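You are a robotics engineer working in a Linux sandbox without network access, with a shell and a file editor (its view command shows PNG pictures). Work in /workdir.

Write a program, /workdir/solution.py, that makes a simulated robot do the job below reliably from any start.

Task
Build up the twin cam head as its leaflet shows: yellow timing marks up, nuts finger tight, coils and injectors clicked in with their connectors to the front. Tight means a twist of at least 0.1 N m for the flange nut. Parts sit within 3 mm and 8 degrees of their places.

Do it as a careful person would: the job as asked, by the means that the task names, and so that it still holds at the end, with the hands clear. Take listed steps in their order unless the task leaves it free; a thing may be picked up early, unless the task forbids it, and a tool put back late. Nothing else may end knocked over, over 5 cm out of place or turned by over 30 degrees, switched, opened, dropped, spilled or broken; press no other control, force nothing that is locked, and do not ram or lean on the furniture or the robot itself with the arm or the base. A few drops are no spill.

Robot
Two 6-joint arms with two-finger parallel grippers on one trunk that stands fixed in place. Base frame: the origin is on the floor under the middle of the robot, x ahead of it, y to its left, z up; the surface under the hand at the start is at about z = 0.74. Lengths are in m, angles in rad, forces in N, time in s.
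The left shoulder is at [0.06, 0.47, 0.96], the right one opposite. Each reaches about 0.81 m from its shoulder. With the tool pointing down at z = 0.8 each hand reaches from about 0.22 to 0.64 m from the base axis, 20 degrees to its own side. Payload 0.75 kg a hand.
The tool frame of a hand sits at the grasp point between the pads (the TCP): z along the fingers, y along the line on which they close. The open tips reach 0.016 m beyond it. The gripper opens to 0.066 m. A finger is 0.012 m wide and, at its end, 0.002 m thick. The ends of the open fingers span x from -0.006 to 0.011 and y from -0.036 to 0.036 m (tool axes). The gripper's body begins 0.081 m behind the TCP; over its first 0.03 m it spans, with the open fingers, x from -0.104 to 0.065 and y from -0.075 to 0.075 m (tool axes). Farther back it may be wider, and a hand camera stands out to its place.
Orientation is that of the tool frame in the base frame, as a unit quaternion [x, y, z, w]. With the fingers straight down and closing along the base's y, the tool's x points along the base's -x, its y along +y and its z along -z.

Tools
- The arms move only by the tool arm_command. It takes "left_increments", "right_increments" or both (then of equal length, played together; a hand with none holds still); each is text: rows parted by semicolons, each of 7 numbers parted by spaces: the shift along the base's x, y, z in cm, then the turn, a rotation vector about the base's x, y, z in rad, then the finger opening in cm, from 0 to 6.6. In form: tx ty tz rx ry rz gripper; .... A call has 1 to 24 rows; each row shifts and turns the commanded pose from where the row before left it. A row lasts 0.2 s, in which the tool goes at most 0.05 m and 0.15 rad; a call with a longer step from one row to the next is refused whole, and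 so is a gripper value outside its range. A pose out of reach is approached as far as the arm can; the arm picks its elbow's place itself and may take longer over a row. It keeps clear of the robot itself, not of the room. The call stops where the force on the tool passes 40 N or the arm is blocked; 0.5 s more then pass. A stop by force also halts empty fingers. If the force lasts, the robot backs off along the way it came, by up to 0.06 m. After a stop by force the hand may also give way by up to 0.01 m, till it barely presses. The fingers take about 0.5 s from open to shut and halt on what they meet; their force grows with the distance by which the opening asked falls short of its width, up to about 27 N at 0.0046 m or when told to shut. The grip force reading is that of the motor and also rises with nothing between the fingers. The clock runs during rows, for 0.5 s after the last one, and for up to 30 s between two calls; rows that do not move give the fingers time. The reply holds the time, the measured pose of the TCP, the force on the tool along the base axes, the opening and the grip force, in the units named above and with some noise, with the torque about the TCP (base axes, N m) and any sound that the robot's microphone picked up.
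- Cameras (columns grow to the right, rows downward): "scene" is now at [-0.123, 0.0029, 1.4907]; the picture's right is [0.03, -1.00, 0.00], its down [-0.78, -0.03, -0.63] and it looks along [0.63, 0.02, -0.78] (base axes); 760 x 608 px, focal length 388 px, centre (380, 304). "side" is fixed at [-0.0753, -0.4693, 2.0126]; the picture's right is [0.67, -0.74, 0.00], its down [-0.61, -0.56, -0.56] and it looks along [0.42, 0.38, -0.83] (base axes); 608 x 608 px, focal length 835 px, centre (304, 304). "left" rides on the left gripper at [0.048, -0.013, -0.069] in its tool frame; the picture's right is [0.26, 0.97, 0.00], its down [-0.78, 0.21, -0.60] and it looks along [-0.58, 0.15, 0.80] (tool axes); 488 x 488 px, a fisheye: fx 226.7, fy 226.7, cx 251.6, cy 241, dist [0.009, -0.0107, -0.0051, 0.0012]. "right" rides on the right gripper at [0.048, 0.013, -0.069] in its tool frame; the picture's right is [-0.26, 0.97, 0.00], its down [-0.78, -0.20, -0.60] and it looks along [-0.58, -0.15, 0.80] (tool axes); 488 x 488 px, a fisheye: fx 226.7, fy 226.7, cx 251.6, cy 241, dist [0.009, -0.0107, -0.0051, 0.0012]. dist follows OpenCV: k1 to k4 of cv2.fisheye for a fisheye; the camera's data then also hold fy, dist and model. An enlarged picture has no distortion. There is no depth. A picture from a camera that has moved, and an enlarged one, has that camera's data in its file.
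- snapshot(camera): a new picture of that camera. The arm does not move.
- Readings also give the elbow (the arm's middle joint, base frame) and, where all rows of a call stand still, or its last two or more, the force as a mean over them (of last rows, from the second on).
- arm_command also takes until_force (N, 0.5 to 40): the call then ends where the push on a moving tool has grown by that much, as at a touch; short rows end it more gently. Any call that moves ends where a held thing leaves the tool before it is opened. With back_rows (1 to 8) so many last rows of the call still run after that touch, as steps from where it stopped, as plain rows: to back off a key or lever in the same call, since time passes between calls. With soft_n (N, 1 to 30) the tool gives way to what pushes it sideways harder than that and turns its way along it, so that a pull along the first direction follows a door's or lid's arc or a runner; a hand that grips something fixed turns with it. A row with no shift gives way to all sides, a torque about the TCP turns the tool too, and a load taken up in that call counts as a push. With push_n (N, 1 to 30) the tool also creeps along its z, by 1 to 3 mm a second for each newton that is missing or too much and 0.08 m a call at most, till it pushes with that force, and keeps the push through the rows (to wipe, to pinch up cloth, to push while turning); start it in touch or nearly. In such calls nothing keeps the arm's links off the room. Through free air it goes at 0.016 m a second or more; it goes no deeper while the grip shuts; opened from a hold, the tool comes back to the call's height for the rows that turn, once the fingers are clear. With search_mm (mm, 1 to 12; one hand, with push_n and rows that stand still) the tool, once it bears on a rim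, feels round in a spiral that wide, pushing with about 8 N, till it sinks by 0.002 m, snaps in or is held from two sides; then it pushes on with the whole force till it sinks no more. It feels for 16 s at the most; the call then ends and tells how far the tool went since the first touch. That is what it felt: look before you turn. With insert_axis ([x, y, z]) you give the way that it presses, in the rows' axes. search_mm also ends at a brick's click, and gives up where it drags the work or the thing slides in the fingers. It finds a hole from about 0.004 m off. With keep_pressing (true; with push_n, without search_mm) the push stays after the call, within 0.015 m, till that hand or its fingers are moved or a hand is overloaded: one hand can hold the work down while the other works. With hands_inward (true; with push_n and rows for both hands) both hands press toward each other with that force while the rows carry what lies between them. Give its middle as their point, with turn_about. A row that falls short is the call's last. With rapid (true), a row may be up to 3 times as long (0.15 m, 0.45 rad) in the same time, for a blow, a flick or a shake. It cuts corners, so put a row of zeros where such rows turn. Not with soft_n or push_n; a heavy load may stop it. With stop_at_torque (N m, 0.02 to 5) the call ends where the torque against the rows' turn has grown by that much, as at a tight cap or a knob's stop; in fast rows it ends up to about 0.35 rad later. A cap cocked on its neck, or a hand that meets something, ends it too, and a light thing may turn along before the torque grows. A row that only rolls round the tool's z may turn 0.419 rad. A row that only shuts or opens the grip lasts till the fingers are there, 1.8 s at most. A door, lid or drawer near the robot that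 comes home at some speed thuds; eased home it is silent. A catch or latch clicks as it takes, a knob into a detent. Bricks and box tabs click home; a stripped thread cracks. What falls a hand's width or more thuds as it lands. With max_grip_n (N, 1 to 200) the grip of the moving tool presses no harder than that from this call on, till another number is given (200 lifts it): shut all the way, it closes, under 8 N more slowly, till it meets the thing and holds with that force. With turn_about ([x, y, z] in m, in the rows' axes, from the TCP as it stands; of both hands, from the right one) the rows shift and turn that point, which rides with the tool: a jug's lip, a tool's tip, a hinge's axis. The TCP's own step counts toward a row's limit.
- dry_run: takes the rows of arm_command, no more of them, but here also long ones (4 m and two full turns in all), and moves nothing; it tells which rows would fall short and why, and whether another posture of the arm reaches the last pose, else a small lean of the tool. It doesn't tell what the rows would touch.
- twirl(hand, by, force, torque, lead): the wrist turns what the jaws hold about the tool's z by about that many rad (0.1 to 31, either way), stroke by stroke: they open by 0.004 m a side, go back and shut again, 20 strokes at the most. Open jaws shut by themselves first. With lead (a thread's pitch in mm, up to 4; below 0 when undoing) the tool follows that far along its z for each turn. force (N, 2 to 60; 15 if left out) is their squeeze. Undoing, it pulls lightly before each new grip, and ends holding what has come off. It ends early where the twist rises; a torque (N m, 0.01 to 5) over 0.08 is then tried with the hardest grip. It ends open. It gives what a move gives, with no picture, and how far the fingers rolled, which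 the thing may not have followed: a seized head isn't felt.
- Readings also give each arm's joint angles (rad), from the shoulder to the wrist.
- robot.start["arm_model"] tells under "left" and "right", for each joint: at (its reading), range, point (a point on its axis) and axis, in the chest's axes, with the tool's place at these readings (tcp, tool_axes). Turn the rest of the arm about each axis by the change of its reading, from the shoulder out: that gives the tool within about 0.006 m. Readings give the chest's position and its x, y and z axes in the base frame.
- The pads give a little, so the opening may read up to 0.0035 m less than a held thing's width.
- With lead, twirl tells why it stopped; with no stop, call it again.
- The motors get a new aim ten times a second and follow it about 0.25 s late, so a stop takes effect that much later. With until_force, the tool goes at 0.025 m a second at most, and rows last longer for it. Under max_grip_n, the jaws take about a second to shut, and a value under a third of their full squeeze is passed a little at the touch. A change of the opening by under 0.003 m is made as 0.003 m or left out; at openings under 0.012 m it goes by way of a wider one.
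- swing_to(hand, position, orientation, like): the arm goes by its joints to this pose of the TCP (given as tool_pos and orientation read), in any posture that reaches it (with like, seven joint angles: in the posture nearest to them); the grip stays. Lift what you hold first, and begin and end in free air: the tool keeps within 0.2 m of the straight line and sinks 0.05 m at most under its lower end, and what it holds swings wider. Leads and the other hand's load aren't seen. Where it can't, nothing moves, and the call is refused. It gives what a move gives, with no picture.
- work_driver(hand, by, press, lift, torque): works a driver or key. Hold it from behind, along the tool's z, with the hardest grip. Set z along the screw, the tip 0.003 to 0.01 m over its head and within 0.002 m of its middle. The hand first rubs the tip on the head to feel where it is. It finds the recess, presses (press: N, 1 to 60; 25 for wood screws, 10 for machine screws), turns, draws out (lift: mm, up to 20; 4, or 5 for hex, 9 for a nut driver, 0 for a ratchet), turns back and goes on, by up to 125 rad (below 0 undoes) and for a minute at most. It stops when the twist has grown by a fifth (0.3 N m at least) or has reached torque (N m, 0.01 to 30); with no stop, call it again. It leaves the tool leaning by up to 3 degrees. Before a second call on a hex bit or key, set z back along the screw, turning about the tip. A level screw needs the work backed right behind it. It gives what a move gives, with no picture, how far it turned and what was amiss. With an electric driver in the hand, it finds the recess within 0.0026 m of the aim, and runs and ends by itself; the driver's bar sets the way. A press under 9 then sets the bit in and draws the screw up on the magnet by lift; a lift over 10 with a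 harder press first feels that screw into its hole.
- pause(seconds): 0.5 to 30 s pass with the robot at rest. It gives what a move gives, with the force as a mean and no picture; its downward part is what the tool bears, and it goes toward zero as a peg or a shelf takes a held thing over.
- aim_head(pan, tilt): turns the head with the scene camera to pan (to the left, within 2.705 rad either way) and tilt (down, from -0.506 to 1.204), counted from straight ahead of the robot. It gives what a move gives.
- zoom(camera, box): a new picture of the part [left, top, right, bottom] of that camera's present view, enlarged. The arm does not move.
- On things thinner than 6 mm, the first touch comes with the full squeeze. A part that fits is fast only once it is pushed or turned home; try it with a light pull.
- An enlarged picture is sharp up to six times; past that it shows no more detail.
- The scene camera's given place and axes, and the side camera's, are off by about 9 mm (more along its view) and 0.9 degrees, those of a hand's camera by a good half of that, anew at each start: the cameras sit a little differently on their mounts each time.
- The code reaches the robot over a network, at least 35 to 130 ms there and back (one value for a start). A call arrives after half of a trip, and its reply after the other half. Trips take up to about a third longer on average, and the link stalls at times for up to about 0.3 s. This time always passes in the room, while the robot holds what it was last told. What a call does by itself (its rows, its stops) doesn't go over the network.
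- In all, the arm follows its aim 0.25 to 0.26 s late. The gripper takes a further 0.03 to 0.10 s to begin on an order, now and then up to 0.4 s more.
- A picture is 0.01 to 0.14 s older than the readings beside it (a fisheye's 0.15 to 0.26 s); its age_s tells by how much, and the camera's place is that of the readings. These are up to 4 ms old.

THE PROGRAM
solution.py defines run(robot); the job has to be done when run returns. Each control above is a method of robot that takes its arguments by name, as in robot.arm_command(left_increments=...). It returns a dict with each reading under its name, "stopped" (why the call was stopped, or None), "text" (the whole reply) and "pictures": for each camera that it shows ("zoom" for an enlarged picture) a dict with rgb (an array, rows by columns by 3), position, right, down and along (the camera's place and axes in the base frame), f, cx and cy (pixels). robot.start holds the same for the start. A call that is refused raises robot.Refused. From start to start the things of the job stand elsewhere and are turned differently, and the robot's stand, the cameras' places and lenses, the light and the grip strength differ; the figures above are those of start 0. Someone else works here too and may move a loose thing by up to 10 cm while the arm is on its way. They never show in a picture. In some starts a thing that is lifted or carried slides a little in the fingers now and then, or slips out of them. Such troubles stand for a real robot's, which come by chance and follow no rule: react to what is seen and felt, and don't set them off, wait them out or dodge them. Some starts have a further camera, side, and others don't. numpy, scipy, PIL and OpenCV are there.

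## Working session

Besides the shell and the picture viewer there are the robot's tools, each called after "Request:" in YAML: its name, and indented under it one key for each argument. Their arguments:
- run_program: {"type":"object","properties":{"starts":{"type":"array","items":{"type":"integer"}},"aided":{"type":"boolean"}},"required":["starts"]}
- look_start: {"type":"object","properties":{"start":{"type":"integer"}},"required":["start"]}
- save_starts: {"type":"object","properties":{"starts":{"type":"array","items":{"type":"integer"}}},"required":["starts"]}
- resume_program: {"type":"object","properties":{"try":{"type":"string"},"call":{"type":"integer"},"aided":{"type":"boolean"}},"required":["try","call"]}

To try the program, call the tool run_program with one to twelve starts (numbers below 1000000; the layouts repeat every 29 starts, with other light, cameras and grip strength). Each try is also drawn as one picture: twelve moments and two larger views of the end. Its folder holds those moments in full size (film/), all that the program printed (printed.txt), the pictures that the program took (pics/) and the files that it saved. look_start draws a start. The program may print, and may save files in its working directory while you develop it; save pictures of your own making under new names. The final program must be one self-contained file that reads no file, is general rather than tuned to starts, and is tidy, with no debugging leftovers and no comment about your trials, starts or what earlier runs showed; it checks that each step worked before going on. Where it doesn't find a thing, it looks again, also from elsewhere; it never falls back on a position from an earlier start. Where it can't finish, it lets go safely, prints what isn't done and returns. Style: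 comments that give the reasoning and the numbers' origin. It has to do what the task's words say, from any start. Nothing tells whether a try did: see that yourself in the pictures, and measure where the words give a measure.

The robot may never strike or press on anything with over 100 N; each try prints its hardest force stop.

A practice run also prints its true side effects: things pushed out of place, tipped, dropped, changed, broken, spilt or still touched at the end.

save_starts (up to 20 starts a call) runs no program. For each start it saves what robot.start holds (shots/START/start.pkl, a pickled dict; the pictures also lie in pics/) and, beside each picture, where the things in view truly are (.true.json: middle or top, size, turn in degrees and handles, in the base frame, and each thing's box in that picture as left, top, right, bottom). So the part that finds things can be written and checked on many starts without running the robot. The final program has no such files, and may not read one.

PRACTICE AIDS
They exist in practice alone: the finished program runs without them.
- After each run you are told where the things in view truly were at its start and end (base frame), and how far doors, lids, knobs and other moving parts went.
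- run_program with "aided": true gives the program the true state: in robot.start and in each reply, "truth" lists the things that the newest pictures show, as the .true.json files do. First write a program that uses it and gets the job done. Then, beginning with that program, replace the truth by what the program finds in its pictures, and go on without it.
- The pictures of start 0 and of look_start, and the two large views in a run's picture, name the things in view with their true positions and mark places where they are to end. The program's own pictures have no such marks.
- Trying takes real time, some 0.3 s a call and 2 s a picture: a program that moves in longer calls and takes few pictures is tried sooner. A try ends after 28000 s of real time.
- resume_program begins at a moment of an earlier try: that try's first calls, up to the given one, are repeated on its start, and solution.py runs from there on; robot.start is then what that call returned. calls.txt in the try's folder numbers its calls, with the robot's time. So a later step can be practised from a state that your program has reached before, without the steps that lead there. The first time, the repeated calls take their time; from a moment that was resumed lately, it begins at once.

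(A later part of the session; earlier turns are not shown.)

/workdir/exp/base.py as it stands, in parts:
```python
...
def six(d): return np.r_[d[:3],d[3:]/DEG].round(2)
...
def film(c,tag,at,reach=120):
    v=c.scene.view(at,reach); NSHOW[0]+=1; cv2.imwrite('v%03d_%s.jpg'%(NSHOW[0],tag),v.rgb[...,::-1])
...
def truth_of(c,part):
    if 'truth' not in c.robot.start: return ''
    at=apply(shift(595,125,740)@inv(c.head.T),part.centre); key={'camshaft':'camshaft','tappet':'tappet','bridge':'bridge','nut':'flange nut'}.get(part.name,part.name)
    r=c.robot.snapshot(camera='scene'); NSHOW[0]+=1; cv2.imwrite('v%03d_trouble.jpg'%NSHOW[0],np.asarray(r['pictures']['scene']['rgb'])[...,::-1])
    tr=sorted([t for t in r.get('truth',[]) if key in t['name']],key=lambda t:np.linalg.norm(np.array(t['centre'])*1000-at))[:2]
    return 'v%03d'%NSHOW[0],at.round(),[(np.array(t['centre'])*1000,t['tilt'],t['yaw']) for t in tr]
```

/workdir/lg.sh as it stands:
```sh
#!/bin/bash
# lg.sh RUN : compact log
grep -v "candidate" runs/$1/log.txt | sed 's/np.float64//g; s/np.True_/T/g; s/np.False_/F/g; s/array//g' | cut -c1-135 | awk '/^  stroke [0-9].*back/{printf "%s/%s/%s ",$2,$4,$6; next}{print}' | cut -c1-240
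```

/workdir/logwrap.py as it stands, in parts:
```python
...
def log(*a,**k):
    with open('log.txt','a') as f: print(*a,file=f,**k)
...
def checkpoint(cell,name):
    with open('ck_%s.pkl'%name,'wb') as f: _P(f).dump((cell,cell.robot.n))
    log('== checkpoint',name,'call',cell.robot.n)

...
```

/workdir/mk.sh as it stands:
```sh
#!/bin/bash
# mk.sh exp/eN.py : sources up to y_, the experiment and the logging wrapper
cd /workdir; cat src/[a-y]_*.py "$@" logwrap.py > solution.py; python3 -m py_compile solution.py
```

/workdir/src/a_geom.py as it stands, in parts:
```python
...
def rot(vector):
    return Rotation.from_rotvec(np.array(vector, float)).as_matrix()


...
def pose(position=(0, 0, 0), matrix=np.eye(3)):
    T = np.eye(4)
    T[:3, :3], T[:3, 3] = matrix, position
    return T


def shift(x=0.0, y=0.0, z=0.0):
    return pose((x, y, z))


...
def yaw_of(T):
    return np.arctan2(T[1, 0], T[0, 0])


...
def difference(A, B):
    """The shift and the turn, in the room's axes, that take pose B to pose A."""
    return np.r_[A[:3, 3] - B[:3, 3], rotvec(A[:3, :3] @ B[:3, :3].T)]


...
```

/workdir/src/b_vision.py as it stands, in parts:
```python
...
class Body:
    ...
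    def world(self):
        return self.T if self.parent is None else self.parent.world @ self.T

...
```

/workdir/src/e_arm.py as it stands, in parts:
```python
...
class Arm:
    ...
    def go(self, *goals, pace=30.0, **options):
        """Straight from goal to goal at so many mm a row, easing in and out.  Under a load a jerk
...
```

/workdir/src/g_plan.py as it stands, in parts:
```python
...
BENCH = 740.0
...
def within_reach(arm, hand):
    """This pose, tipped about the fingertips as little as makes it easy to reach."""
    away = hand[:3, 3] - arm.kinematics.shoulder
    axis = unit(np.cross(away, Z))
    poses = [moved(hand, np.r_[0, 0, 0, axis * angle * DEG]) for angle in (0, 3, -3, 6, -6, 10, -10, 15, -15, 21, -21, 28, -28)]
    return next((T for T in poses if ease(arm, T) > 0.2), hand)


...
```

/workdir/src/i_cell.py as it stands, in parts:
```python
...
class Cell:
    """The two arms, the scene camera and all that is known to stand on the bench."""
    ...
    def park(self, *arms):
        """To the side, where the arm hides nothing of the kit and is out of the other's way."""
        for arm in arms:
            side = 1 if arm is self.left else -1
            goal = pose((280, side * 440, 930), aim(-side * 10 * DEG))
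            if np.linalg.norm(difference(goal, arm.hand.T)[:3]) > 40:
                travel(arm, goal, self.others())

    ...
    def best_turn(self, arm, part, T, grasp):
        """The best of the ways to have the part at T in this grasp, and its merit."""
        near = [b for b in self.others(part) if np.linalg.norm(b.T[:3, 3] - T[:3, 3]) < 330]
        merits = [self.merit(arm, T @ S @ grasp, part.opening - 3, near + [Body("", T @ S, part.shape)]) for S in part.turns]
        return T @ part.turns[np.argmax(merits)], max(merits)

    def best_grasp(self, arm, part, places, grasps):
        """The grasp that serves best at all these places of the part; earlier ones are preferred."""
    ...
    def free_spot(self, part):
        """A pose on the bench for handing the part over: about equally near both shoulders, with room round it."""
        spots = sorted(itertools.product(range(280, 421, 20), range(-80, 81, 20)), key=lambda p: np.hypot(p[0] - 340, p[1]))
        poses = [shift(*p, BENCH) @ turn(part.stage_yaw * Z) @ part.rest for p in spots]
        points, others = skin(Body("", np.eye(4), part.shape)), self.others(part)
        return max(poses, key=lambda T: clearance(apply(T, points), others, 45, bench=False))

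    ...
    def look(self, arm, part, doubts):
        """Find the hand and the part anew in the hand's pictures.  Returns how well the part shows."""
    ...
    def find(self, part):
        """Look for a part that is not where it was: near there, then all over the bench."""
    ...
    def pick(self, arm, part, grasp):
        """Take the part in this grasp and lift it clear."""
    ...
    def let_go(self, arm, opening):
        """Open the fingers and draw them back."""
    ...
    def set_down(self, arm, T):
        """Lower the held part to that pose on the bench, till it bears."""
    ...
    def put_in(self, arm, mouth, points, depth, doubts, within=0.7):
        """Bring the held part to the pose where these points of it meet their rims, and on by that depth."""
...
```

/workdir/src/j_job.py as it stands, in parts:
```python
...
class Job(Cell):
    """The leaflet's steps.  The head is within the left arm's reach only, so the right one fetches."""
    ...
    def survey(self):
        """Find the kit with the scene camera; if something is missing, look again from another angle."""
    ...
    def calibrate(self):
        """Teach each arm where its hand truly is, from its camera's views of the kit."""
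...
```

Request:
resume_program:
  try: "046_start5"
  call: 241

```text
start 5: the program ran to its end; ended at 446 s after 50 calls; force stops 0; side effects: none; picture: runs/049_start5/film.png
truly, at the start (base frame, m): bucket tappet middle [0.525, 0.325, 0.755], turned -90.0 degrees; bucket tappet middle [0.525, 0.377, 0.755], turned -90.0 degrees; bucket tappet middle [0.525, 0.429, 0.755], turned -90.0 degrees; bucket tappet middle [0.525, 0.481, 0.755], turned -90.0 degrees; bucket tappet middle [0.581, 0.325, 0.755], turned -90.0 degrees; bucket tappet middle [0.581, 0.377, 0.755], turned -90.0 degrees; bucket tappet middle [0.581, 0.429, 0.755], turned -90.0 degrees; bucket tappet middle [0.581, 0.481, 0.755], turned -90.0 degrees; blue banded camshaft middle [0.619, -0.18, 0.773], turned -90.0 degrees; red banded camshaft middle [0.683, -0.18, 0.773], turned -90.0 degrees; bearing bridge middle [0.45, -0.068, 0.749], turned 0.0 degrees; bearing bridge middle [0.516, -0.11, 0.749], turned -16.0 degrees; flange nut middle [0.553, -0.219, 0.746], turned -112.0 degrees; flange nut middle [0.507, -0.339, 0.746], turned -104.0 degrees; flange nut middle [0.41, -0.129, 0.746], turned -71.0 degrees; flange nut middle [0.501, -0.219, 0.746], turned -52.0 degrees
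truly, at the end (base frame, m): bucket tappet middle [0.55, 0.063, 0.823], turned -91.0 degrees; bucket tappet middle [0.55, 0.099, 0.823], turned -165.0 degrees; bucket tappet middle [0.55, 0.151, 0.823], turned -118.0 degrees; bucket tappet middle [0.55, 0.187, 0.823], turned -165.0 degrees; bucket tappet middle [0.64, 0.063, 0.823], turned -71.0 degrees; bucket tappet middle [0.64, 0.099, 0.823], turned -175.0 degrees; bucket tappet middle [0.64, 0.151, 0.823], turned -73.0 degrees; bucket tappet middle [0.64, 0.187, 0.823], turned -133.0 degrees; blue banded camshaft middle [0.619, -0.18, 0.773], turned -90.0 degrees; red banded camshaft middle [0.683, -0.18, 0.773], turned -90.0 degrees; bearing bridge middle [0.45, -0.068, 0.749], turned 0.0 degrees; bearing bridge middle [0.516, -0.11, 0.749], turned -16.0 degrees; flange nut middle [0.553, -0.219, 0.746], turned -112.0 degrees; flange nut middle [0.507, -0.339, 0.746], turned -104.0 degrees; flange nut middle [0.41, -0.129, 0.746], turned -71.0 degrees; flange nut middle [0.501, -0.219, 0.746], turned -52.0 degrees
ALL DONE []
```

```bash
cd /workdir && ./lg.sh 049_start5 | cut -c1-170
```

```text
===== fit_tappet (-45, 26) attempt 0 t 375.2 call 241
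   guess 0 0.72
  [v001]  look tappet marks 0.81 part 0.71 0.77 [-0.54  0.41  5.58 -1.9  -2.95 -0.  ] hand [ 0.1   0.07 -0.14 -0.02 -0.02  0.  ]
  SEATED? tappet [-0.55  0.4   5.58 -1.87 -2.97 -0.  ]
   press 4 [-1.33  0.77 -1.64  0.23  0.42  0.01] [ 0.8 -1.8  5.5] 
   press 7 [-1.11  0.61 -1.94  0.29  0.37 -0.06] [ 2.2  0.  12.4] 
   guess 0 0.89
  [v002]  look tappet marks 0.78 part 0.89 0.84 [-0.23 -0.19  0.14  0.03 -0.35  0.  ] hand [-0.05 -0.05  0.08 -0.02  0.03  0.04]
  SEATED? tappet [-0.23 -0.19  0.14  0.04 -0.35  0.  ]
== checkpoint s06 call 258
===== fit_tappet (-45, 62) attempt 0 t 394.3 call 258
 grasp tappet left merit 1.00 tool [ 0.17  0.   -0.98] [ 1.58  0.   15.28]
 grasp tappet left merit 0.84 tool [ 0.17  0.   -0.98] [ 1.58  0.   15.28]
   guess 0 0.89
  [v003]  look tappet marks 0.91 part 0.89 0.83 [-0.17  0.49  0.02 -0.06  0.1  -0.  ] hand [ 0.24 -0.03 -0.3  -0.04 -0.08  0.  ]
  at [ 0.24 -0.29 -0.1  -0.17  1.12  0.24]
  grip 26.4 [ 0.32 -0.29 -0.1  -0.15  1.11  0.13] 29.1
  lifted [-0.63 -0.14 22.25 -0.17  1.17  0.2 ] [-1.2  0.2 -5.5] t 413.9 call 269
   guess 0 0.72
  [v004]  look tappet marks 0.78 part 0.70 0.71 [ 0.29 -0.01 -0.49 -0.61  1.56 -0.  ] hand [ 0.02 -0.02  0.05  0.    0.01 -0.04]
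  go miss [-0.75  0.81 -3.08  0.33  0.2  -0.28]
   poised [-0.26  0.06  1.45]
   down [ 0.13 -0.17 -3.55] 0.3
   down [ 0.   -0.05 -7.08] 0.4
   down [ 0.53 -0.31 -8.29] 3.1
   down [  0.53  -0.36 -13.2 ] 2.0
  ENTER True [  0.31  -0.23 -13.2   -0.51  -0.94   0.23] call 283
   guess 0 0.63
   guess 1 0.67
  [v005]  look tappet marks 0.77 part 0.63 0.66 [ 0.16  0.18 -1.61 -0.24  1.37  0.  ] hand [ 0.08  0.03 -0.   -0.02  0.06 -0.02]
  SEATED? tappet [ 0.22 -0.1  -1.61  1.25  0.6   0.  ]
== checkpoint s07 call 289
```

```bash
cd /workdir && cat > exp/slips.py <<'E'
def experiment(robot):
    c=Job(robot); CELL[0]=c; c.survey(); c.calibrate(); checkpoint(c,'cal'); res=[]
    for part in c.nuts+c.bridges+c.injectors+c.coils+c.camshafts:
        arm=c.right if part.fetch else c.left; r=part.name[:3]+':'
        for k in range(3):
            try:
                if k==0 and part.fetch: c.find(part)
                home=part.T
                g,m=c.best_grasp(arm,part,[part.T],part.fetch or part.fit)
                c.pick(arm,part,g); home=shift(z=home[2,3]-part.world[2,3])@part.world; home=c.best_turn(arm,part,home,g)[0] if False else home
                arm.go(within_reach(arm,shift(z=30)@arm.hand.T),pace=12)
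                b=part.T; c.look(arm,part,part.gripped); d=six(difference(part.T,b)); r+='.' if np.linalg.norm(d[:3])<2.5 and np.linalg.norm(d[3:])<4 else 's'
                if r[-1]=='s': log('SLIDE',part.name,d)
                if part.name=='camshaft':
                    c.set_down(arm,c.best_turn(arm,part,c.free_spot(part),g)[0]); c.find(part)
                elif part.fetch: c.set_down(arm,pose((*home[:2,3],BENCH),rot(yaw_of(home)*Z)))
                else:
                    home=c.homes[part] if hasattr(c,'homes') and part in c.homes else None
                    home=part.home
                    c.put_in(arm,shift(z=16.3)@home,-part.length*Z,12,part.gripped); c.let_go(arm,part.opening); part.T=home
            except Trouble as t:
                log('TROUBLE',t,truth_of(c,part),'call',robot.n); r+='X' if 'slipped' in str(t) else '?'
                try:
                    if arm.held: c.let_go(arm,part.opening)
                    c.park(c.left,c.right); film(c,'fell_'+part.name,part.centre*(1,1,0)+(0,0,760),130); checkpoint(c,'fell%d'%robot.n)
                except Trouble: pass
                break
        res.append(r)
    print(*res)
_pick=Cell.pick
def _p(self,arm,part,grasp):
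    if not hasattr(part,'home'): part.home=part.T
    _pick(self,arm,part,grasp)
Cell.pick=_p
E
./mk.sh exp/base.py exp/slips.py
```

```text
(no output)
```

Request:
run_program:
  starts: [6,8,35,37]
  aided: true

```text
start 6: the program ran to its end; ended at 1303 s after 980 calls; force stops 0; side effects: none; picture: runs/050_start6/film.png
truly, at the start (base frame, m): bucket tappet middle [0.525, 0.325, 0.755], turned -90.0 degrees; bucket tappet middle [0.525, 0.377, 0.755], turned -90.0 degrees; bucket tappet middle [0.525, 0.429, 0.755], turned -90.0 degrees; bucket tappet middle [0.525, 0.481, 0.755], turned -90.0 degrees; bucket tappet middle [0.581, 0.325, 0.755], turned -90.0 degrees; bucket tappet middle [0.581, 0.377, 0.755], turned -90.0 degrees; bucket tappet middle [0.581, 0.429, 0.755], turned -90.0 degrees; bucket tappet middle [0.581, 0.481, 0.755], turned -90.0 degrees; blue banded camshaft middle [0.619, -0.18, 0.773], turned -90.0 degrees; red banded camshaft middle [0.683, -0.18, 0.773], turned -90.0 degrees; bearing bridge middle [0.452, -0.143, 0.749], turned -11.0 degrees; bearing bridge middle [0.552, -0.128, 0.749], turned -3.0 degrees; flange nut middle [0.552, -0.242, 0.746], turned -109.0 degrees; flange nut middle [0.508, -0.203, 0.746], turned -100.0 degrees; flange nut middle [0.41, -0.251, 0.746], turned -121.0 degrees; flange nut middle [0.559, -0.325, 0.746], turned -81.0 degrees
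truly, at the end (base frame, m): bucket tappet middle [0.525, 0.325, 0.755], turned -90.0 degrees; bucket tappet middle [0.525, 0.377, 0.755], turned -90.0 degrees; bucket tappet middle [0.525, 0.429, 0.755], turned -90.0 degrees; bucket tappet middle [0.525, 0.481, 0.755], turned -90.0 degrees; bucket tappet middle [0.581, 0.325, 0.755], turned -90.0 degrees; bucket tappet middle [0.581, 0.377, 0.755], turned -90.0 degrees; bucket tappet middle [0.581, 0.429, 0.755], turned -90.0 degrees; bucket tappet middle [0.581, 0.481, 0.755], turned -90.0 degrees; blue banded camshaft middle [0.34, 0.011, 0.76], turned -89.0 degrees; red banded camshaft middle [0.275, -0.068, 0.761], turned -89.0 degrees; bearing bridge middle [0.452, -0.139, 0.749], turned -12.0 degrees; bearing bridge middle [0.558, -0.127, 0.749], turned -5.0 degrees; flange nut middle [0.559, -0.239, 0.746], turned -110.0 degrees; flange nut middle [0.511, -0.204, 0.746], turned -98.0 degrees; flange nut middle [0.409, -0.25, 0.746], turned -121.0 degrees; flange nut middle [0.568, -0.322, 0.746], turned -81.0 degrees
nut:... nut:... nut:... nut:... bri:... bri:s.. inj:... inj:... coi:... coi:... cam:... cam:.?

start 8: the program ran to its end; ended at 958 s after 700 calls; force stops 0; side effects: none; picture: runs/050_start8/film.png
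truly, at the start (base frame, m): bucket tappet middle [0.525, 0.325, 0.755], turned -90.0 degrees; bucket tappet middle [0.525, 0.377, 0.755], turned -90.0 degrees; bucket tappet middle [0.525, 0.429, 0.755], turned -90.0 degrees; bucket tappet middle [0.525, 0.481, 0.755], turned -90.0 degrees; bucket tappet middle [0.581, 0.325, 0.755], turned -90.0 degrees; bucket tappet middle [0.581, 0.377, 0.755], turned -90.0 degrees; bucket tappet middle [0.581, 0.429, 0.755], turned -90.0 degrees; bucket tappet middle [0.581, 0.481, 0.755], turned -90.0 degrees; blue banded camshaft middle [0.619, -0.18, 0.773], turned -90.0 degrees; red banded camshaft middle [0.683, -0.18, 0.773], turned -90.0 degrees; bearing bridge middle [0.555, -0.102, 0.749], turned 5.0 degrees; bearing bridge middle [0.445, -0.106, 0.749], turned -34.0 degrees; flange nut middle [0.489, -0.212, 0.746], turned -97.0 degrees; flange nut middle [0.561, -0.292, 0.746], turned -107.0 degrees; flange nut middle [0.408, -0.205, 0.746], turned -89.0 degrees; flange nut middle [0.494, -0.292, 0.746], turned -63.0 degrees
truly, at the end (base frame, m): bucket tappet middle [0.525, 0.325, 0.755], turned -90.0 degrees; bucket tappet middle [0.525, 0.377, 0.755], turned -90.0 degrees; bucket tappet middle [0.525, 0.429, 0.755], turned -90.0 degrees; bucket tappet middle [0.525, 0.481, 0.755], turned -90.0 degrees; bucket tappet middle [0.581, 0.325, 0.755], turned -90.0 degrees; bucket tappet middle [0.581, 0.377, 0.755], turned -90.0 degrees; bucket tappet middle [0.581, 0.429, 0.755], turned -90.0 degrees; bucket tappet middle [0.581, 0.481, 0.755], turned -90.0 degrees; blue banded camshaft middle [0.619, -0.177, 0.774], turned -90.0 degrees; red banded camshaft middle [0.683, -0.18, 0.773], turned -90.0 degrees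; bearing bridge middle [0.576, -0.089, 0.753], turned 3.0 degrees; bearing bridge middle [0.45, -0.097, 0.749], turned -34.0 degrees; flange nut middle [0.492, -0.213, 0.746], turned -97.0 degrees; flange nut middle [0.478, -0.332, 0.746], turned -115.0 degrees; flange nut middle [0.41, -0.202, 0.746], turned -87.0 degrees; flange nut middle [0.491, -0.29, 0.746], turned -65.0 degrees
nut:... nut:... nut:... nut:? bri:... bri:... inj:.s. inj:X coi:... coi:.X cam:? cam:?

start 35: the program ran to its end; ended at 1259 s after 958 calls; force stops 1, the hardest at 40 N; side effects: none; picture: runs/050_start35/film.png
truly, at the start (base frame, m): bucket tappet middle [0.525, 0.325, 0.755], turned -90.0 degrees; bucket tappet middle [0.525, 0.377, 0.755], turned -90.0 degrees; bucket tappet middle [0.525, 0.429, 0.755], turned -90.0 degrees; bucket tappet middle [0.525, 0.481, 0.755], turned -90.0 degrees; bucket tappet middle [0.581, 0.325, 0.755], turned -90.0 degrees; bucket tappet middle [0.581, 0.377, 0.755], turned -90.0 degrees; bucket tappet middle [0.581, 0.429, 0.755], turned -90.0 degrees; bucket tappet middle [0.581, 0.481, 0.755], turned -90.0 degrees; blue banded camshaft middle [0.619, -0.18, 0.773], turned -90.0 degrees; red banded camshaft middle [0.683, -0.18, 0.773], turned -90.0 degrees; bearing bridge middle [0.452, -0.143, 0.749], turned -11.0 degrees; bearing bridge middle [0.552, -0.128, 0.749], turned -3.0 degrees; flange nut middle [0.552, -0.242, 0.746], turned -109.0 degrees; flange nut middle [0.508, -0.203, 0.746], turned -100.0 degrees; flange nut middle [0.41, -0.251, 0.746], turned -121.0 degrees; flange nut middle [0.559, -0.326, 0.746], turned -81.0 degrees
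truly, at the end (base frame, m): bucket tappet middle [0.525, 0.325, 0.755], turned -90.0 degrees; bucket tappet middle [0.525, 0.377, 0.755], turned -90.0 degrees; bucket tappet middle [0.525, 0.429, 0.755], turned -90.0 degrees; bucket tappet middle [0.525, 0.481, 0.755], turned -90.0 degrees; bucket tappet middle [0.581, 0.325, 0.755], turned -90.0 degrees; bucket tappet middle [0.581, 0.377, 0.755], turned -90.0 degrees; bucket tappet middle [0.581, 0.429, 0.755], turned -90.0 degrees; bucket tappet middle [0.581, 0.481, 0.755], turned -90.0 degrees; blue banded camshaft middle [0.332, 0.01, 0.76], turned -90.0 degrees; red banded camshaft middle [0.502, -0.152, 0.76], turned -69.0 degrees; bearing bridge middle [0.446, -0.147, 0.749], turned 13.0 degrees; bearing bridge middle [0.468, -0.13, 0.749], turned 19.0 degrees; flange nut middle [0.519, -0.248, 0.746], turned -122.0 degrees; flange nut middle [0.473, -0.194, 0.747], turned 177.0 degrees; flange nut middle [0.414, -0.245, 0.746], turned -121.0 degrees; flange nut middle [0.562, -0.322, 0.746], turned -84.0 degrees
nut:... nut:... nut:... nut:... bri:..X bri:... inj:.ss inj:... coi:... coi:... cam:... cam:.?

start 37: the program ran to its end; ended at 1421 s after 1024 calls; force stops 0; side effects: none; picture: runs/050_start37/film.png
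truly, at the start (base frame, m): bucket tappet middle [0.525, 0.325, 0.755], turned -90.0 degrees; bucket tappet middle [0.525, 0.377, 0.755], turned -90.0 degrees; bucket tappet middle [0.525, 0.429, 0.755], turned -90.0 degrees; bucket tappet middle [0.525, 0.481, 0.755], turned -90.0 degrees; bucket tappet middle [0.581, 0.325, 0.755], turned -90.0 degrees; bucket tappet middle [0.581, 0.377, 0.755], turned -90.0 degrees; bucket tappet middle [0.581, 0.429, 0.755], turned -90.0 degrees; bucket tappet middle [0.581, 0.481, 0.755], turned -90.0 degrees; blue banded camshaft middle [0.619, -0.18, 0.773], turned -90.0 degrees; red banded camshaft middle [0.683, -0.18, 0.773], turned -90.0 degrees; bearing bridge middle [0.555, -0.102, 0.749], turned 5.0 degrees; bearing bridge middle [0.445, -0.106, 0.749], turned -34.0 degrees; flange nut middle [0.489, -0.213, 0.746], turned -97.0 degrees; flange nut middle [0.561, -0.292, 0.746], turned -107.0 degrees; flange nut middle [0.408, -0.205, 0.746], turned -89.0 degrees; flange nut middle [0.494, -0.292, 0.746], turned -63.0 degrees
truly, at the end (base frame, m): bucket tappet middle [0.525, 0.325, 0.755], turned -90.0 degrees; bucket tappet middle [0.525, 0.377, 0.755], turned -90.0 degrees; bucket tappet middle [0.525, 0.429, 0.755], turned -90.0 degrees; bucket tappet middle [0.525, 0.481, 0.755], turned -90.0 degrees; bucket tappet middle [0.581, 0.325, 0.755], turned -90.0 degrees; bucket tappet middle [0.581, 0.377, 0.755], turned -90.0 degrees; bucket tappet middle [0.581, 0.429, 0.755], turned -90.0 degrees; bucket tappet middle [0.581, 0.481, 0.755], turned -90.0 degrees; blue banded camshaft middle [0.329, 0.007, 0.761], turned -88.0 degrees; red banded camshaft middle [0.424, 0.093, 0.761], turned -90.0 degrees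; bearing bridge middle [0.549, -0.103, 0.749], turned 5.0 degrees; bearing bridge middle [0.448, -0.099, 0.749], turned -34.0 degrees; flange nut middle [0.498, -0.209, 0.746], turned -98.0 degrees; flange nut middle [0.564, -0.294, 0.746], turned -106.0 degrees; flange nut middle [0.415, -0.199, 0.746], turned -87.0 degrees; flange nut middle [0.49, -0.29, 0.746], turned -63.0 degrees
nut:... nut:... nut:... nut:... bri:... bri:... inj:... inj:.s. coi:... coi:... cam:... cam:..?
```

```bash
cd /workdir && ls && wc -l src/*.py exp/*.py
```

```text
__pycache__
an1.py
an10.py
an11.py
an12.py
an13.py
an14.py
an15.py
an2.py
an3.py
an4.py
an5.py
an6.py
an7.py
an8.py
an9.py
ansl.py
calls.py
cases
dev.py
dumpcases.py
evlook.py
exp
fitnut.py
lg.sh
lib0.py
logwrap.py
m0.py
m1.py
m2.py
m3.py
m4.py
m5.py
m6.py
m7.py
m8.py
m9.py
mk.sh
montage.py
nutend.py
old
pics
pm.py
replay.py
runs
s1.py
s2.py
s3.py
shots
solution.py
src
st1.py
st2.py
start0
sub.py
t1.py
t2.py
t3.py
t4.py
t5.py
tmp
    88 src/a_geom.py
   366 src/b_vision.py
   181 src/c_shapes.py
    58 src/d_kin.py
   408 src/e_arm.py
    56 src/f_look.py
    88 src/g_plan.py
   119 src/g_survey.py
    98 src/h_parts.py
   296 src/i_cell.py
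   294 src/j_job.py
    44 exp/base.py
    58 exp/common.py
    26 exp/e1.py
    16 exp/e10.py
    22 exp/e11.py
    21 exp/e12.py
    21 exp/e13.py
    22 exp/e14.py
    25 exp/e15.py
    19 exp/e16.py
    15 exp/e17.py
    23 exp/e18.py
    29 exp/e19.py
    18 exp/e2.py
    11 exp/e20.py
    10 exp/e21.py
    17 exp/e3.py
    15 exp/e4.py
    26 exp/e5.py
    43 exp/e6.py
    15 exp/e7.py
    21 exp/e8.py
    20 exp/e9.py
     2 exp/full.py
    31 exp/patch.py
     5 exp/r1.py
    34 exp/slips.py
  2661 total
```

```bash
cd /workdir && cat src/i_cell.py
```

```text
# ---------------------------------------------------------------- handling

def backed(hand, by):
    """The hand drawn back from a grasp: upwards as far as the fingers' faces let it."""
    return shift(*by * unit(Z - hand[2, 1] * hand[:3, 1])) @ hand


class Cell:
    """The two arms, the scene camera and all that is known to stand on the bench."""

    def __init__(self, robot):
        self.robot = robot
        self.left, self.right = Arm(robot, "left"), Arm(robot, "right")
        self.scene = None
        self.things = []        # everything that a hand must keep clear of
        self.marks = []         # those of them whose places are sure enough to steer by

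    def others(self, *parts):
        return [b for b in self.things if b not in parts and b.parent is None]

    def mark(self, part, sure):
        self.marks = [b for b in self.marks if b is not part] + [part] * sure

    def park(self, *arms):
        """To the side, where the arm hides nothing of the kit and is out of the other's way."""
        for arm in arms:
            side = 1 if arm is self.left else -1
            goal = pose((280, side * 440, 930), aim(-side * 10 * DEG))
            if np.linalg.norm(difference(goal, arm.hand.T)[:3]) > 40:
                travel(arm, goal, self.others())

    # -- choosing poses

    def merit(self, arm, hand, opening, obstacles, rise=30):
        """1 for a pose that is easy to reach and has 4 mm of room, less for a worse one."""
        askew = abs(wrap(arm.kinematics.bearing(hand[:3, 3]) - azimuth_of(hand)))
        if askew > 140 * DEG:
            return -9.0
        least = min(ease(arm, hand), ease(arm, shift(z=rise) @ hand))
        if least > 0:
            room = clearance(apply(hand, hand_points(arm, opening)), obstacles, 4) / 4
            least = least * room if room > 0 else room
        return least - 0.1 * askew

    def best_turn(self, arm, part, T, grasp):
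        """The best of the ways to have the part at T in this grasp, and its merit."""
        near = [b for b in self.others(part) if np.linalg.norm(b.T[:3, 3] - T[:3, 3]) < 330]
        merits = [self.merit(arm, T @ S @ grasp, part.opening - 3, near + [Body("", T @ S, part.shape)]) for S in part.turns]
        return T @ part.turns[np.argmax(merits)], max(merits)

    def best_grasp(self, arm, part, places, grasps):
        """The grasp that serves best at all these places of the part; earlier ones are preferred."""
        best, choice = -np.inf, None
        for k, grasp in enumerate(grasps):
            worst = np.inf
            for T in places:
                if worst > best:
                    worst = min(worst, self.best_turn(arm, part, T, grasp)[1] - 0.15 * k / len(grasps))
            if worst > best:
                best, choice = worst, grasp
        log(' grasp', part.name, arm.side, 'merit %.2f' % best, 'tool', choice[:3, 2], choice[:3, 3])
        return choice, best

    def free_spot(self, part):
        """A pose on the bench for handing the part over: about equally near both shoulders, with room round it."""
        spots = sorted(itertools.product(range(280, 421, 20), range(-80, 81, 20)), key=lambda p: np.hypot(p[0] - 340, p[1]))
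        poses = [shift(*p, BENCH) @ turn(part.stage_yaw * Z) @ part.rest for p in spots]
        points, others = skin(Body("", np.eye(4), part.shape)), self.others(part)
        return max(poses, key=lambda T: clearance(apply(T, points), others, 45, bench=False))

    # -- looking

    def look(self, arm, part, doubts):
        """Find the hand and the part anew in the hand's pictures.  Returns how well the part shows."""
        marks = [b for b in self.marks if b is not part]
        wide = arm.snapshot()
        sighted = sight(arm, marks, wide)
        span = 2 * wide.f * (part.reach + 22) / np.linalg.norm(part.centre - arm.camera.world[:3, 3])
        views = [wide] + ([arm.zoom(wide, wide.project(part.centre), span)] if span < 300 else [])
        obstacles, believed, hand = arm.fingers + self.others(), part.T, arm.hand.T
        if not sighted and part is not arm.held:        # then the part takes up the hand's error too
            doubts = np.hypot(doubts, (2, 2, 0, 0, 0, 0))
        tie, doubts = likeliest(views[-1], part, np.array(doubts), obstacles)
        free = {part: doubts} | ({arm.hand: arm.calibration.doubt(arm.q) * 4} if sighted else {})
        fit = Fit(views, marks * bool(sighted) + [part], free, obstacles, (2, 1.5, 1, 1), {part: tie})
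        show(fit, part.name)
        quality = fit.quality([part], views[-1])
        log('  look', part.name, 'marks', sighted and round(fit.quality(marks), 2), 'part %.2f %.2f' % (quality, fit.quality([part])), six(to_six(inv(believed) @ part.T)), 'hand', six(difference(arm.hand.T, hand)))
        if quality < 0.35:
            part.T = believed
        if sighted:
            arm.seen(fit.covariance[arm.hand])
        return quality

    def spot(self, part):
        """Check with the scene camera that the part is about where it was, and make its place exact."""
        view, believed, others = self.scene.view(part.centre, part.reach + 60), part.T, self.others(part)
        doubts = level_doubts(part.T, 3, max(part.lying[5], 0.02) * (part.lying[5] > 0.001), 0.3)
        doubts += as_covariance((0, 0, 0, *part.lying[3:5], 0))
        cast_about(view, [part], part, doubts, others, blurs=(6, 3, 2), tries=1500)
        fit = Fit([view], [part], {part: doubts}, others, (4, 2.5, 1.5, 1, 1), {part: believed})
        show(fit, 'spot_' + part.name)
        log('  spot', part.name, '%.2f' % fit.quality(), six(difference(part.T, believed)))
        if fit.quality() < part.plain:
            part.T = believed
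        return fit.quality() >= part.plain

    def find(self, part):
        """Look for a part that is not where it was: near there, then all over the bench."""
        self.park(self.left, self.right)
        if self.spot(part):
            return
        last, step = part.centre, min(3.0, part.reach / 9)
        rests = standing(min(15, 200 / part.reach), 360 / len(part.turns), part.rest)
        for views in (lambda: [(self.scene.view(last, 150 + part.reach), last)], self.scene.tiles):
            if locate([Plan(view, middle, 330, step) for view, middle in views()], [part], rests, self.others(part), near=self.area) > part.plain:
                log('  FOUND', part.name, six(to_six(part.T)))
                return
        part.T = shift(*last - part.centre) @ part.T
        raise Trouble(f"the {part.name} is nowhere to be seen")

    # -- picking and placing

    def pick(self, arm, part, grasp):
        """Take the part in this grasp and lift it clear."""
        part.T = self.best_turn(arm, part, part.T, grasp)[0]
        self.mark(part, False)
        arm.opening = part.opening
        travel(arm, backed(part.T @ grasp, 28), self.others())
        if self.look(arm, part, part.lying) < 0.4:
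            raise Trouble(f"the {part.name} is not where it was")
        goal = part.T @ grasp
        arm.go(backed(goal, 14), pace=8)
        arm.sink(np.zeros(3), goal[:3, 3], 1.3, back=unit(backed(goal, 1)[:3, 3] - goal[:3, 3]), tries=7)
        log('  at', six(difference(arm.hand.T, goal)))
        if np.linalg.norm(difference(arm.hand.T, goal)[:3]) > 3.5:
            self.let_go(arm, part.opening)
            raise Trouble(f"the fingers do not get to the {part.name}")
        arm.grip(0)
        log('  grip %.1f' % arm.width, six(difference(arm.hand.T, goal)), arm.reply[arm.side + '_grip_force'])
        if not part.width - 3.5 < arm.width < part.width + 1.5:     # the pads give up to 3.5 mm
            self.let_go(arm, part.opening)
            raise Trouble(f"the fingers missed the {part.name}")
        part.attach(arm.hand)
        part.T[1, 3] -= apply(part.T, grasp[:3, 3])[1]      # the fingers centre what they hold
        arm.held = part
        if part.weight:
            arm.bear(part.weight)
        arm.go(shift(z=25) @ arm.hand.T, pace=8, free=False)
        log('  lifted', six(difference(arm.hand.T, goal)), arm.force, 't', arm.reply['t'], 'call', self.robot.n)

    def let_go(self, arm, opening):
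        """Open the fingers and draw them back."""
        part, arm.held = arm.held, None
        if part:
            if part.weight:
                arm.bear(0)
            part.attach(None)
        arm.grip(opening)
        arm.go(within_reach(arm, backed(arm.hand.T, 28)), pace=10)

    def set_down(self, arm, T):
        """Lower the held part to that pose on the bench, till it bears."""
        part = arm.held
        travel(arm, shift(z=14) @ T @ inv(part.T), self.others())
        self.look(arm, part, part.gripped)
        arm.go(shift(z=10) @ T @ inv(part.T), pace=8)
        for _ in range(8):
            before = part.world[2, 3]
            height = before - T[2, 3]
            arm.slide(part.T[:3, 3], (0, 0, -max(3, height - 3)), upright=1, free=height > 8)
            log('   lower', six(difference(part.world, T)), arm.force[2])
            if height < 5 and before - part.world[2, 3] < 0.8:
                break
        self.let_go(arm, part.opening)
        part.T = pose((*part.T[:2, 3], T[2, 3]), T[:3, :3])

    def hand_over(self, part):
        """Have the right hand put the part where the left one can take it."""
        arm, spot = self.right, self.free_spot(part)
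        self.park(self.left)
        grasp, merit = self.best_grasp(arm, part, [part.T, spot], part.fetch)
        if merit < -0.3:
            raise Trouble(f"no hand can get at the {part.name}")
        self.pick(arm, part, grasp)
        if part.weight > 3:     # the shoulder can lift that much only nearer to itself
            arm.go(shift(x=min(0, 480 - part.centre[0]), z=10) @ arm.hand.T, pace=10)
        self.set_down(arm, self.best_turn(arm, part, spot, grasp)[0])
        self.park(arm)

    def take(self, part, places, grasps):
        """Get the part into the left hand, in a grasp that will also do at those places."""
        if part is self.left.held:
            return
        for handed in (False, True):
            grasp, merit = self.best_grasp(self.left, part, [part.T], grasps)
            if handed or merit > 0.6 or not part.fetch:
                break
            self.hand_over(part)
            self.find(part)
        self.pick(self.left, part, self.best_grasp(self.left, part, [*places, part.T], grasps)[0])

    def enter(self, arm, points, rims, depth, within):
        """Lower these points of the held part through these rims, that deep.  A part that stops
        short is lifted out again: pushing on would only skid it or wedge it."""
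        part = arm.held
        local = apply(part.T, points)
        # A touch at the rim skids outwards, which leads in only from the near side.
        rims = rims - 0.25 * unit((arm.hand.T[:3, 3] - arm.kinematics.shoulder) * (1, 1, 0))
        arm.sink(local, rims, within, above=1.8)
        misses = np.reshape(rims - apply(arm.hand.T, local), (-1, 3))
        log('   poised', -misses.ravel())
        stuck = 0
        for _ in range(9):
            before = misses[:, 2].mean()
            if before > depth:
                return True
            if stuck > 2 or (stuck and before < 0.5):
                break
            if stuck:       # caught in the mouth, on an edge
                arm.press(local.reshape(-1, 3).mean(0), 2 + stuck, 1.5 * stuck)
            else:
                misses[:, :2] *= 0.6
                misses[:, 2] = -min(max(4, 3.5 - before), max(depth + 2 - before, 3))
                arm.slide(local, misses, free=False)
            misses = np.reshape(rims - apply(arm.hand.T, local), (-1, 3))
            log('   press' if stuck else '   down', -misses.ravel(), arm.force[2])
            stuck = stuck + 1 if misses[:, 2].mean() < before + 0.7 else 0
        return misses[:, 2].mean() > depth

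    def put_in(self, arm, mouth, points, depth, doubts, within=0.7):
        """Bring the held part to the pose where these points of it meet their rims, and on by that depth."""
        part = arm.held
        travel(arm, shift(z=14) @ mouth @ inv(part.T), self.others())
        for _ in range(5):
            self.look(arm, part, doubts)
            for height in (10, 8, 6):       # the shifts that follow leave the turn as it is
                arm.go(shift(z=height) @ mouth @ inv(part.T), pace=8)
                log('  go miss', six(difference(part.world, shift(z=height) @ mouth)))
                if np.linalg.norm(difference(part.world, mouth)[3:]) < 0.6 * DEG:
                    break
            done = self.enter(arm, points, apply(mouth, points), depth, within)
            log('  ENTER', done, six(difference(part.world, mouth)), 'call', self.robot.n)
            if done:
                return
            arm.go(shift(z=14) @ mouth @ inv(part.T), pace=5, free=False)
        raise Trouble(f"the {part.name} does not go in")

    def push_down(self, arm, part, forces):
        """Press on the part's top with the shut fingertips."""
        bearing = arm.kinematics.bearing(part.top) / DEG
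        goal = max((hold(part.top, tilt, bearing + turned) for turned in (0, -20, 20) for tilt in (32, 40, 24)),
                   key=lambda T: min(self.merit(arm, shift(z=4) @ T, 0, self.others()), 0.8))
        arm.opening = 0
        travel(arm, shift(z=10) @ goal, self.others())
        arm.sink(np.zeros(3), goal[:3, 3], 1.0, above=2)
        for _ in range(3):
            before = arm.hand.T[2, 3]
            arm.slide(np.zeros(3), (0, 0, -2.5), free=False)
            if before - arm.hand.T[2, 3] < 1:
                break
        arm.snap_in(4 * X, forces)
        arm.go(within_reach(arm, backed(arm.hand.T, 30)), pace=8, free=False)
        arm.grip(36)

    def inspect(self, arm, part, T, doubts):
        """Whether the part shows near that pose: from where the hand is, or else from other sides."""
        for turned in (None, 0, 30, -30):
            part.T = T
            if turned is not None:
                azimuth = arm.kinematics.bearing(part.centre) + turned * DEG
                sights = [pose(part.top, aim(azimuth, tilt * DEG)) @ shift(z=-back) for back in (30, 50) for tilt in (35, 45, 25, 55)]
                arm.opening = 36
                travel(arm, max(sights, key=lambda T: min(self.merit(arm, T, 44, self.others(), 0), 0.6)), self.others())
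            if np.linalg.norm(arm.hand.T[:3, 3] - part.top) < 80 and self.look(arm, part, doubts) > 0.4:
                return True
        return False

    def check_seated(self, arm, part, seat, doubts, proud=2.2):
        """Look that the part lies in its seat; from then on it serves as a mark.  One that has caught
        on the way down is given a push, and failing that it has to be picked up again."""
        for pushed in (False, True):
            if not self.inspect(arm, part, seat, doubts):
                break
            miss = difference(part.T, seat)
            log('  SEATED?', part.name, six(miss))
            if np.linalg.norm(miss[:2]) < 2 and miss[2] < proud and np.linalg.norm(miss[3:]) < 6 * DEG:
                part.T = seat
                return self.mark(part, True)
            if pushed or np.linalg.norm(miss[:2]) > 2.5:
                break
            self.push_down(arm, part, (4, 7))
        part.placed = False
        raise Trouble(f"the {part.name} is not in its seat")
```

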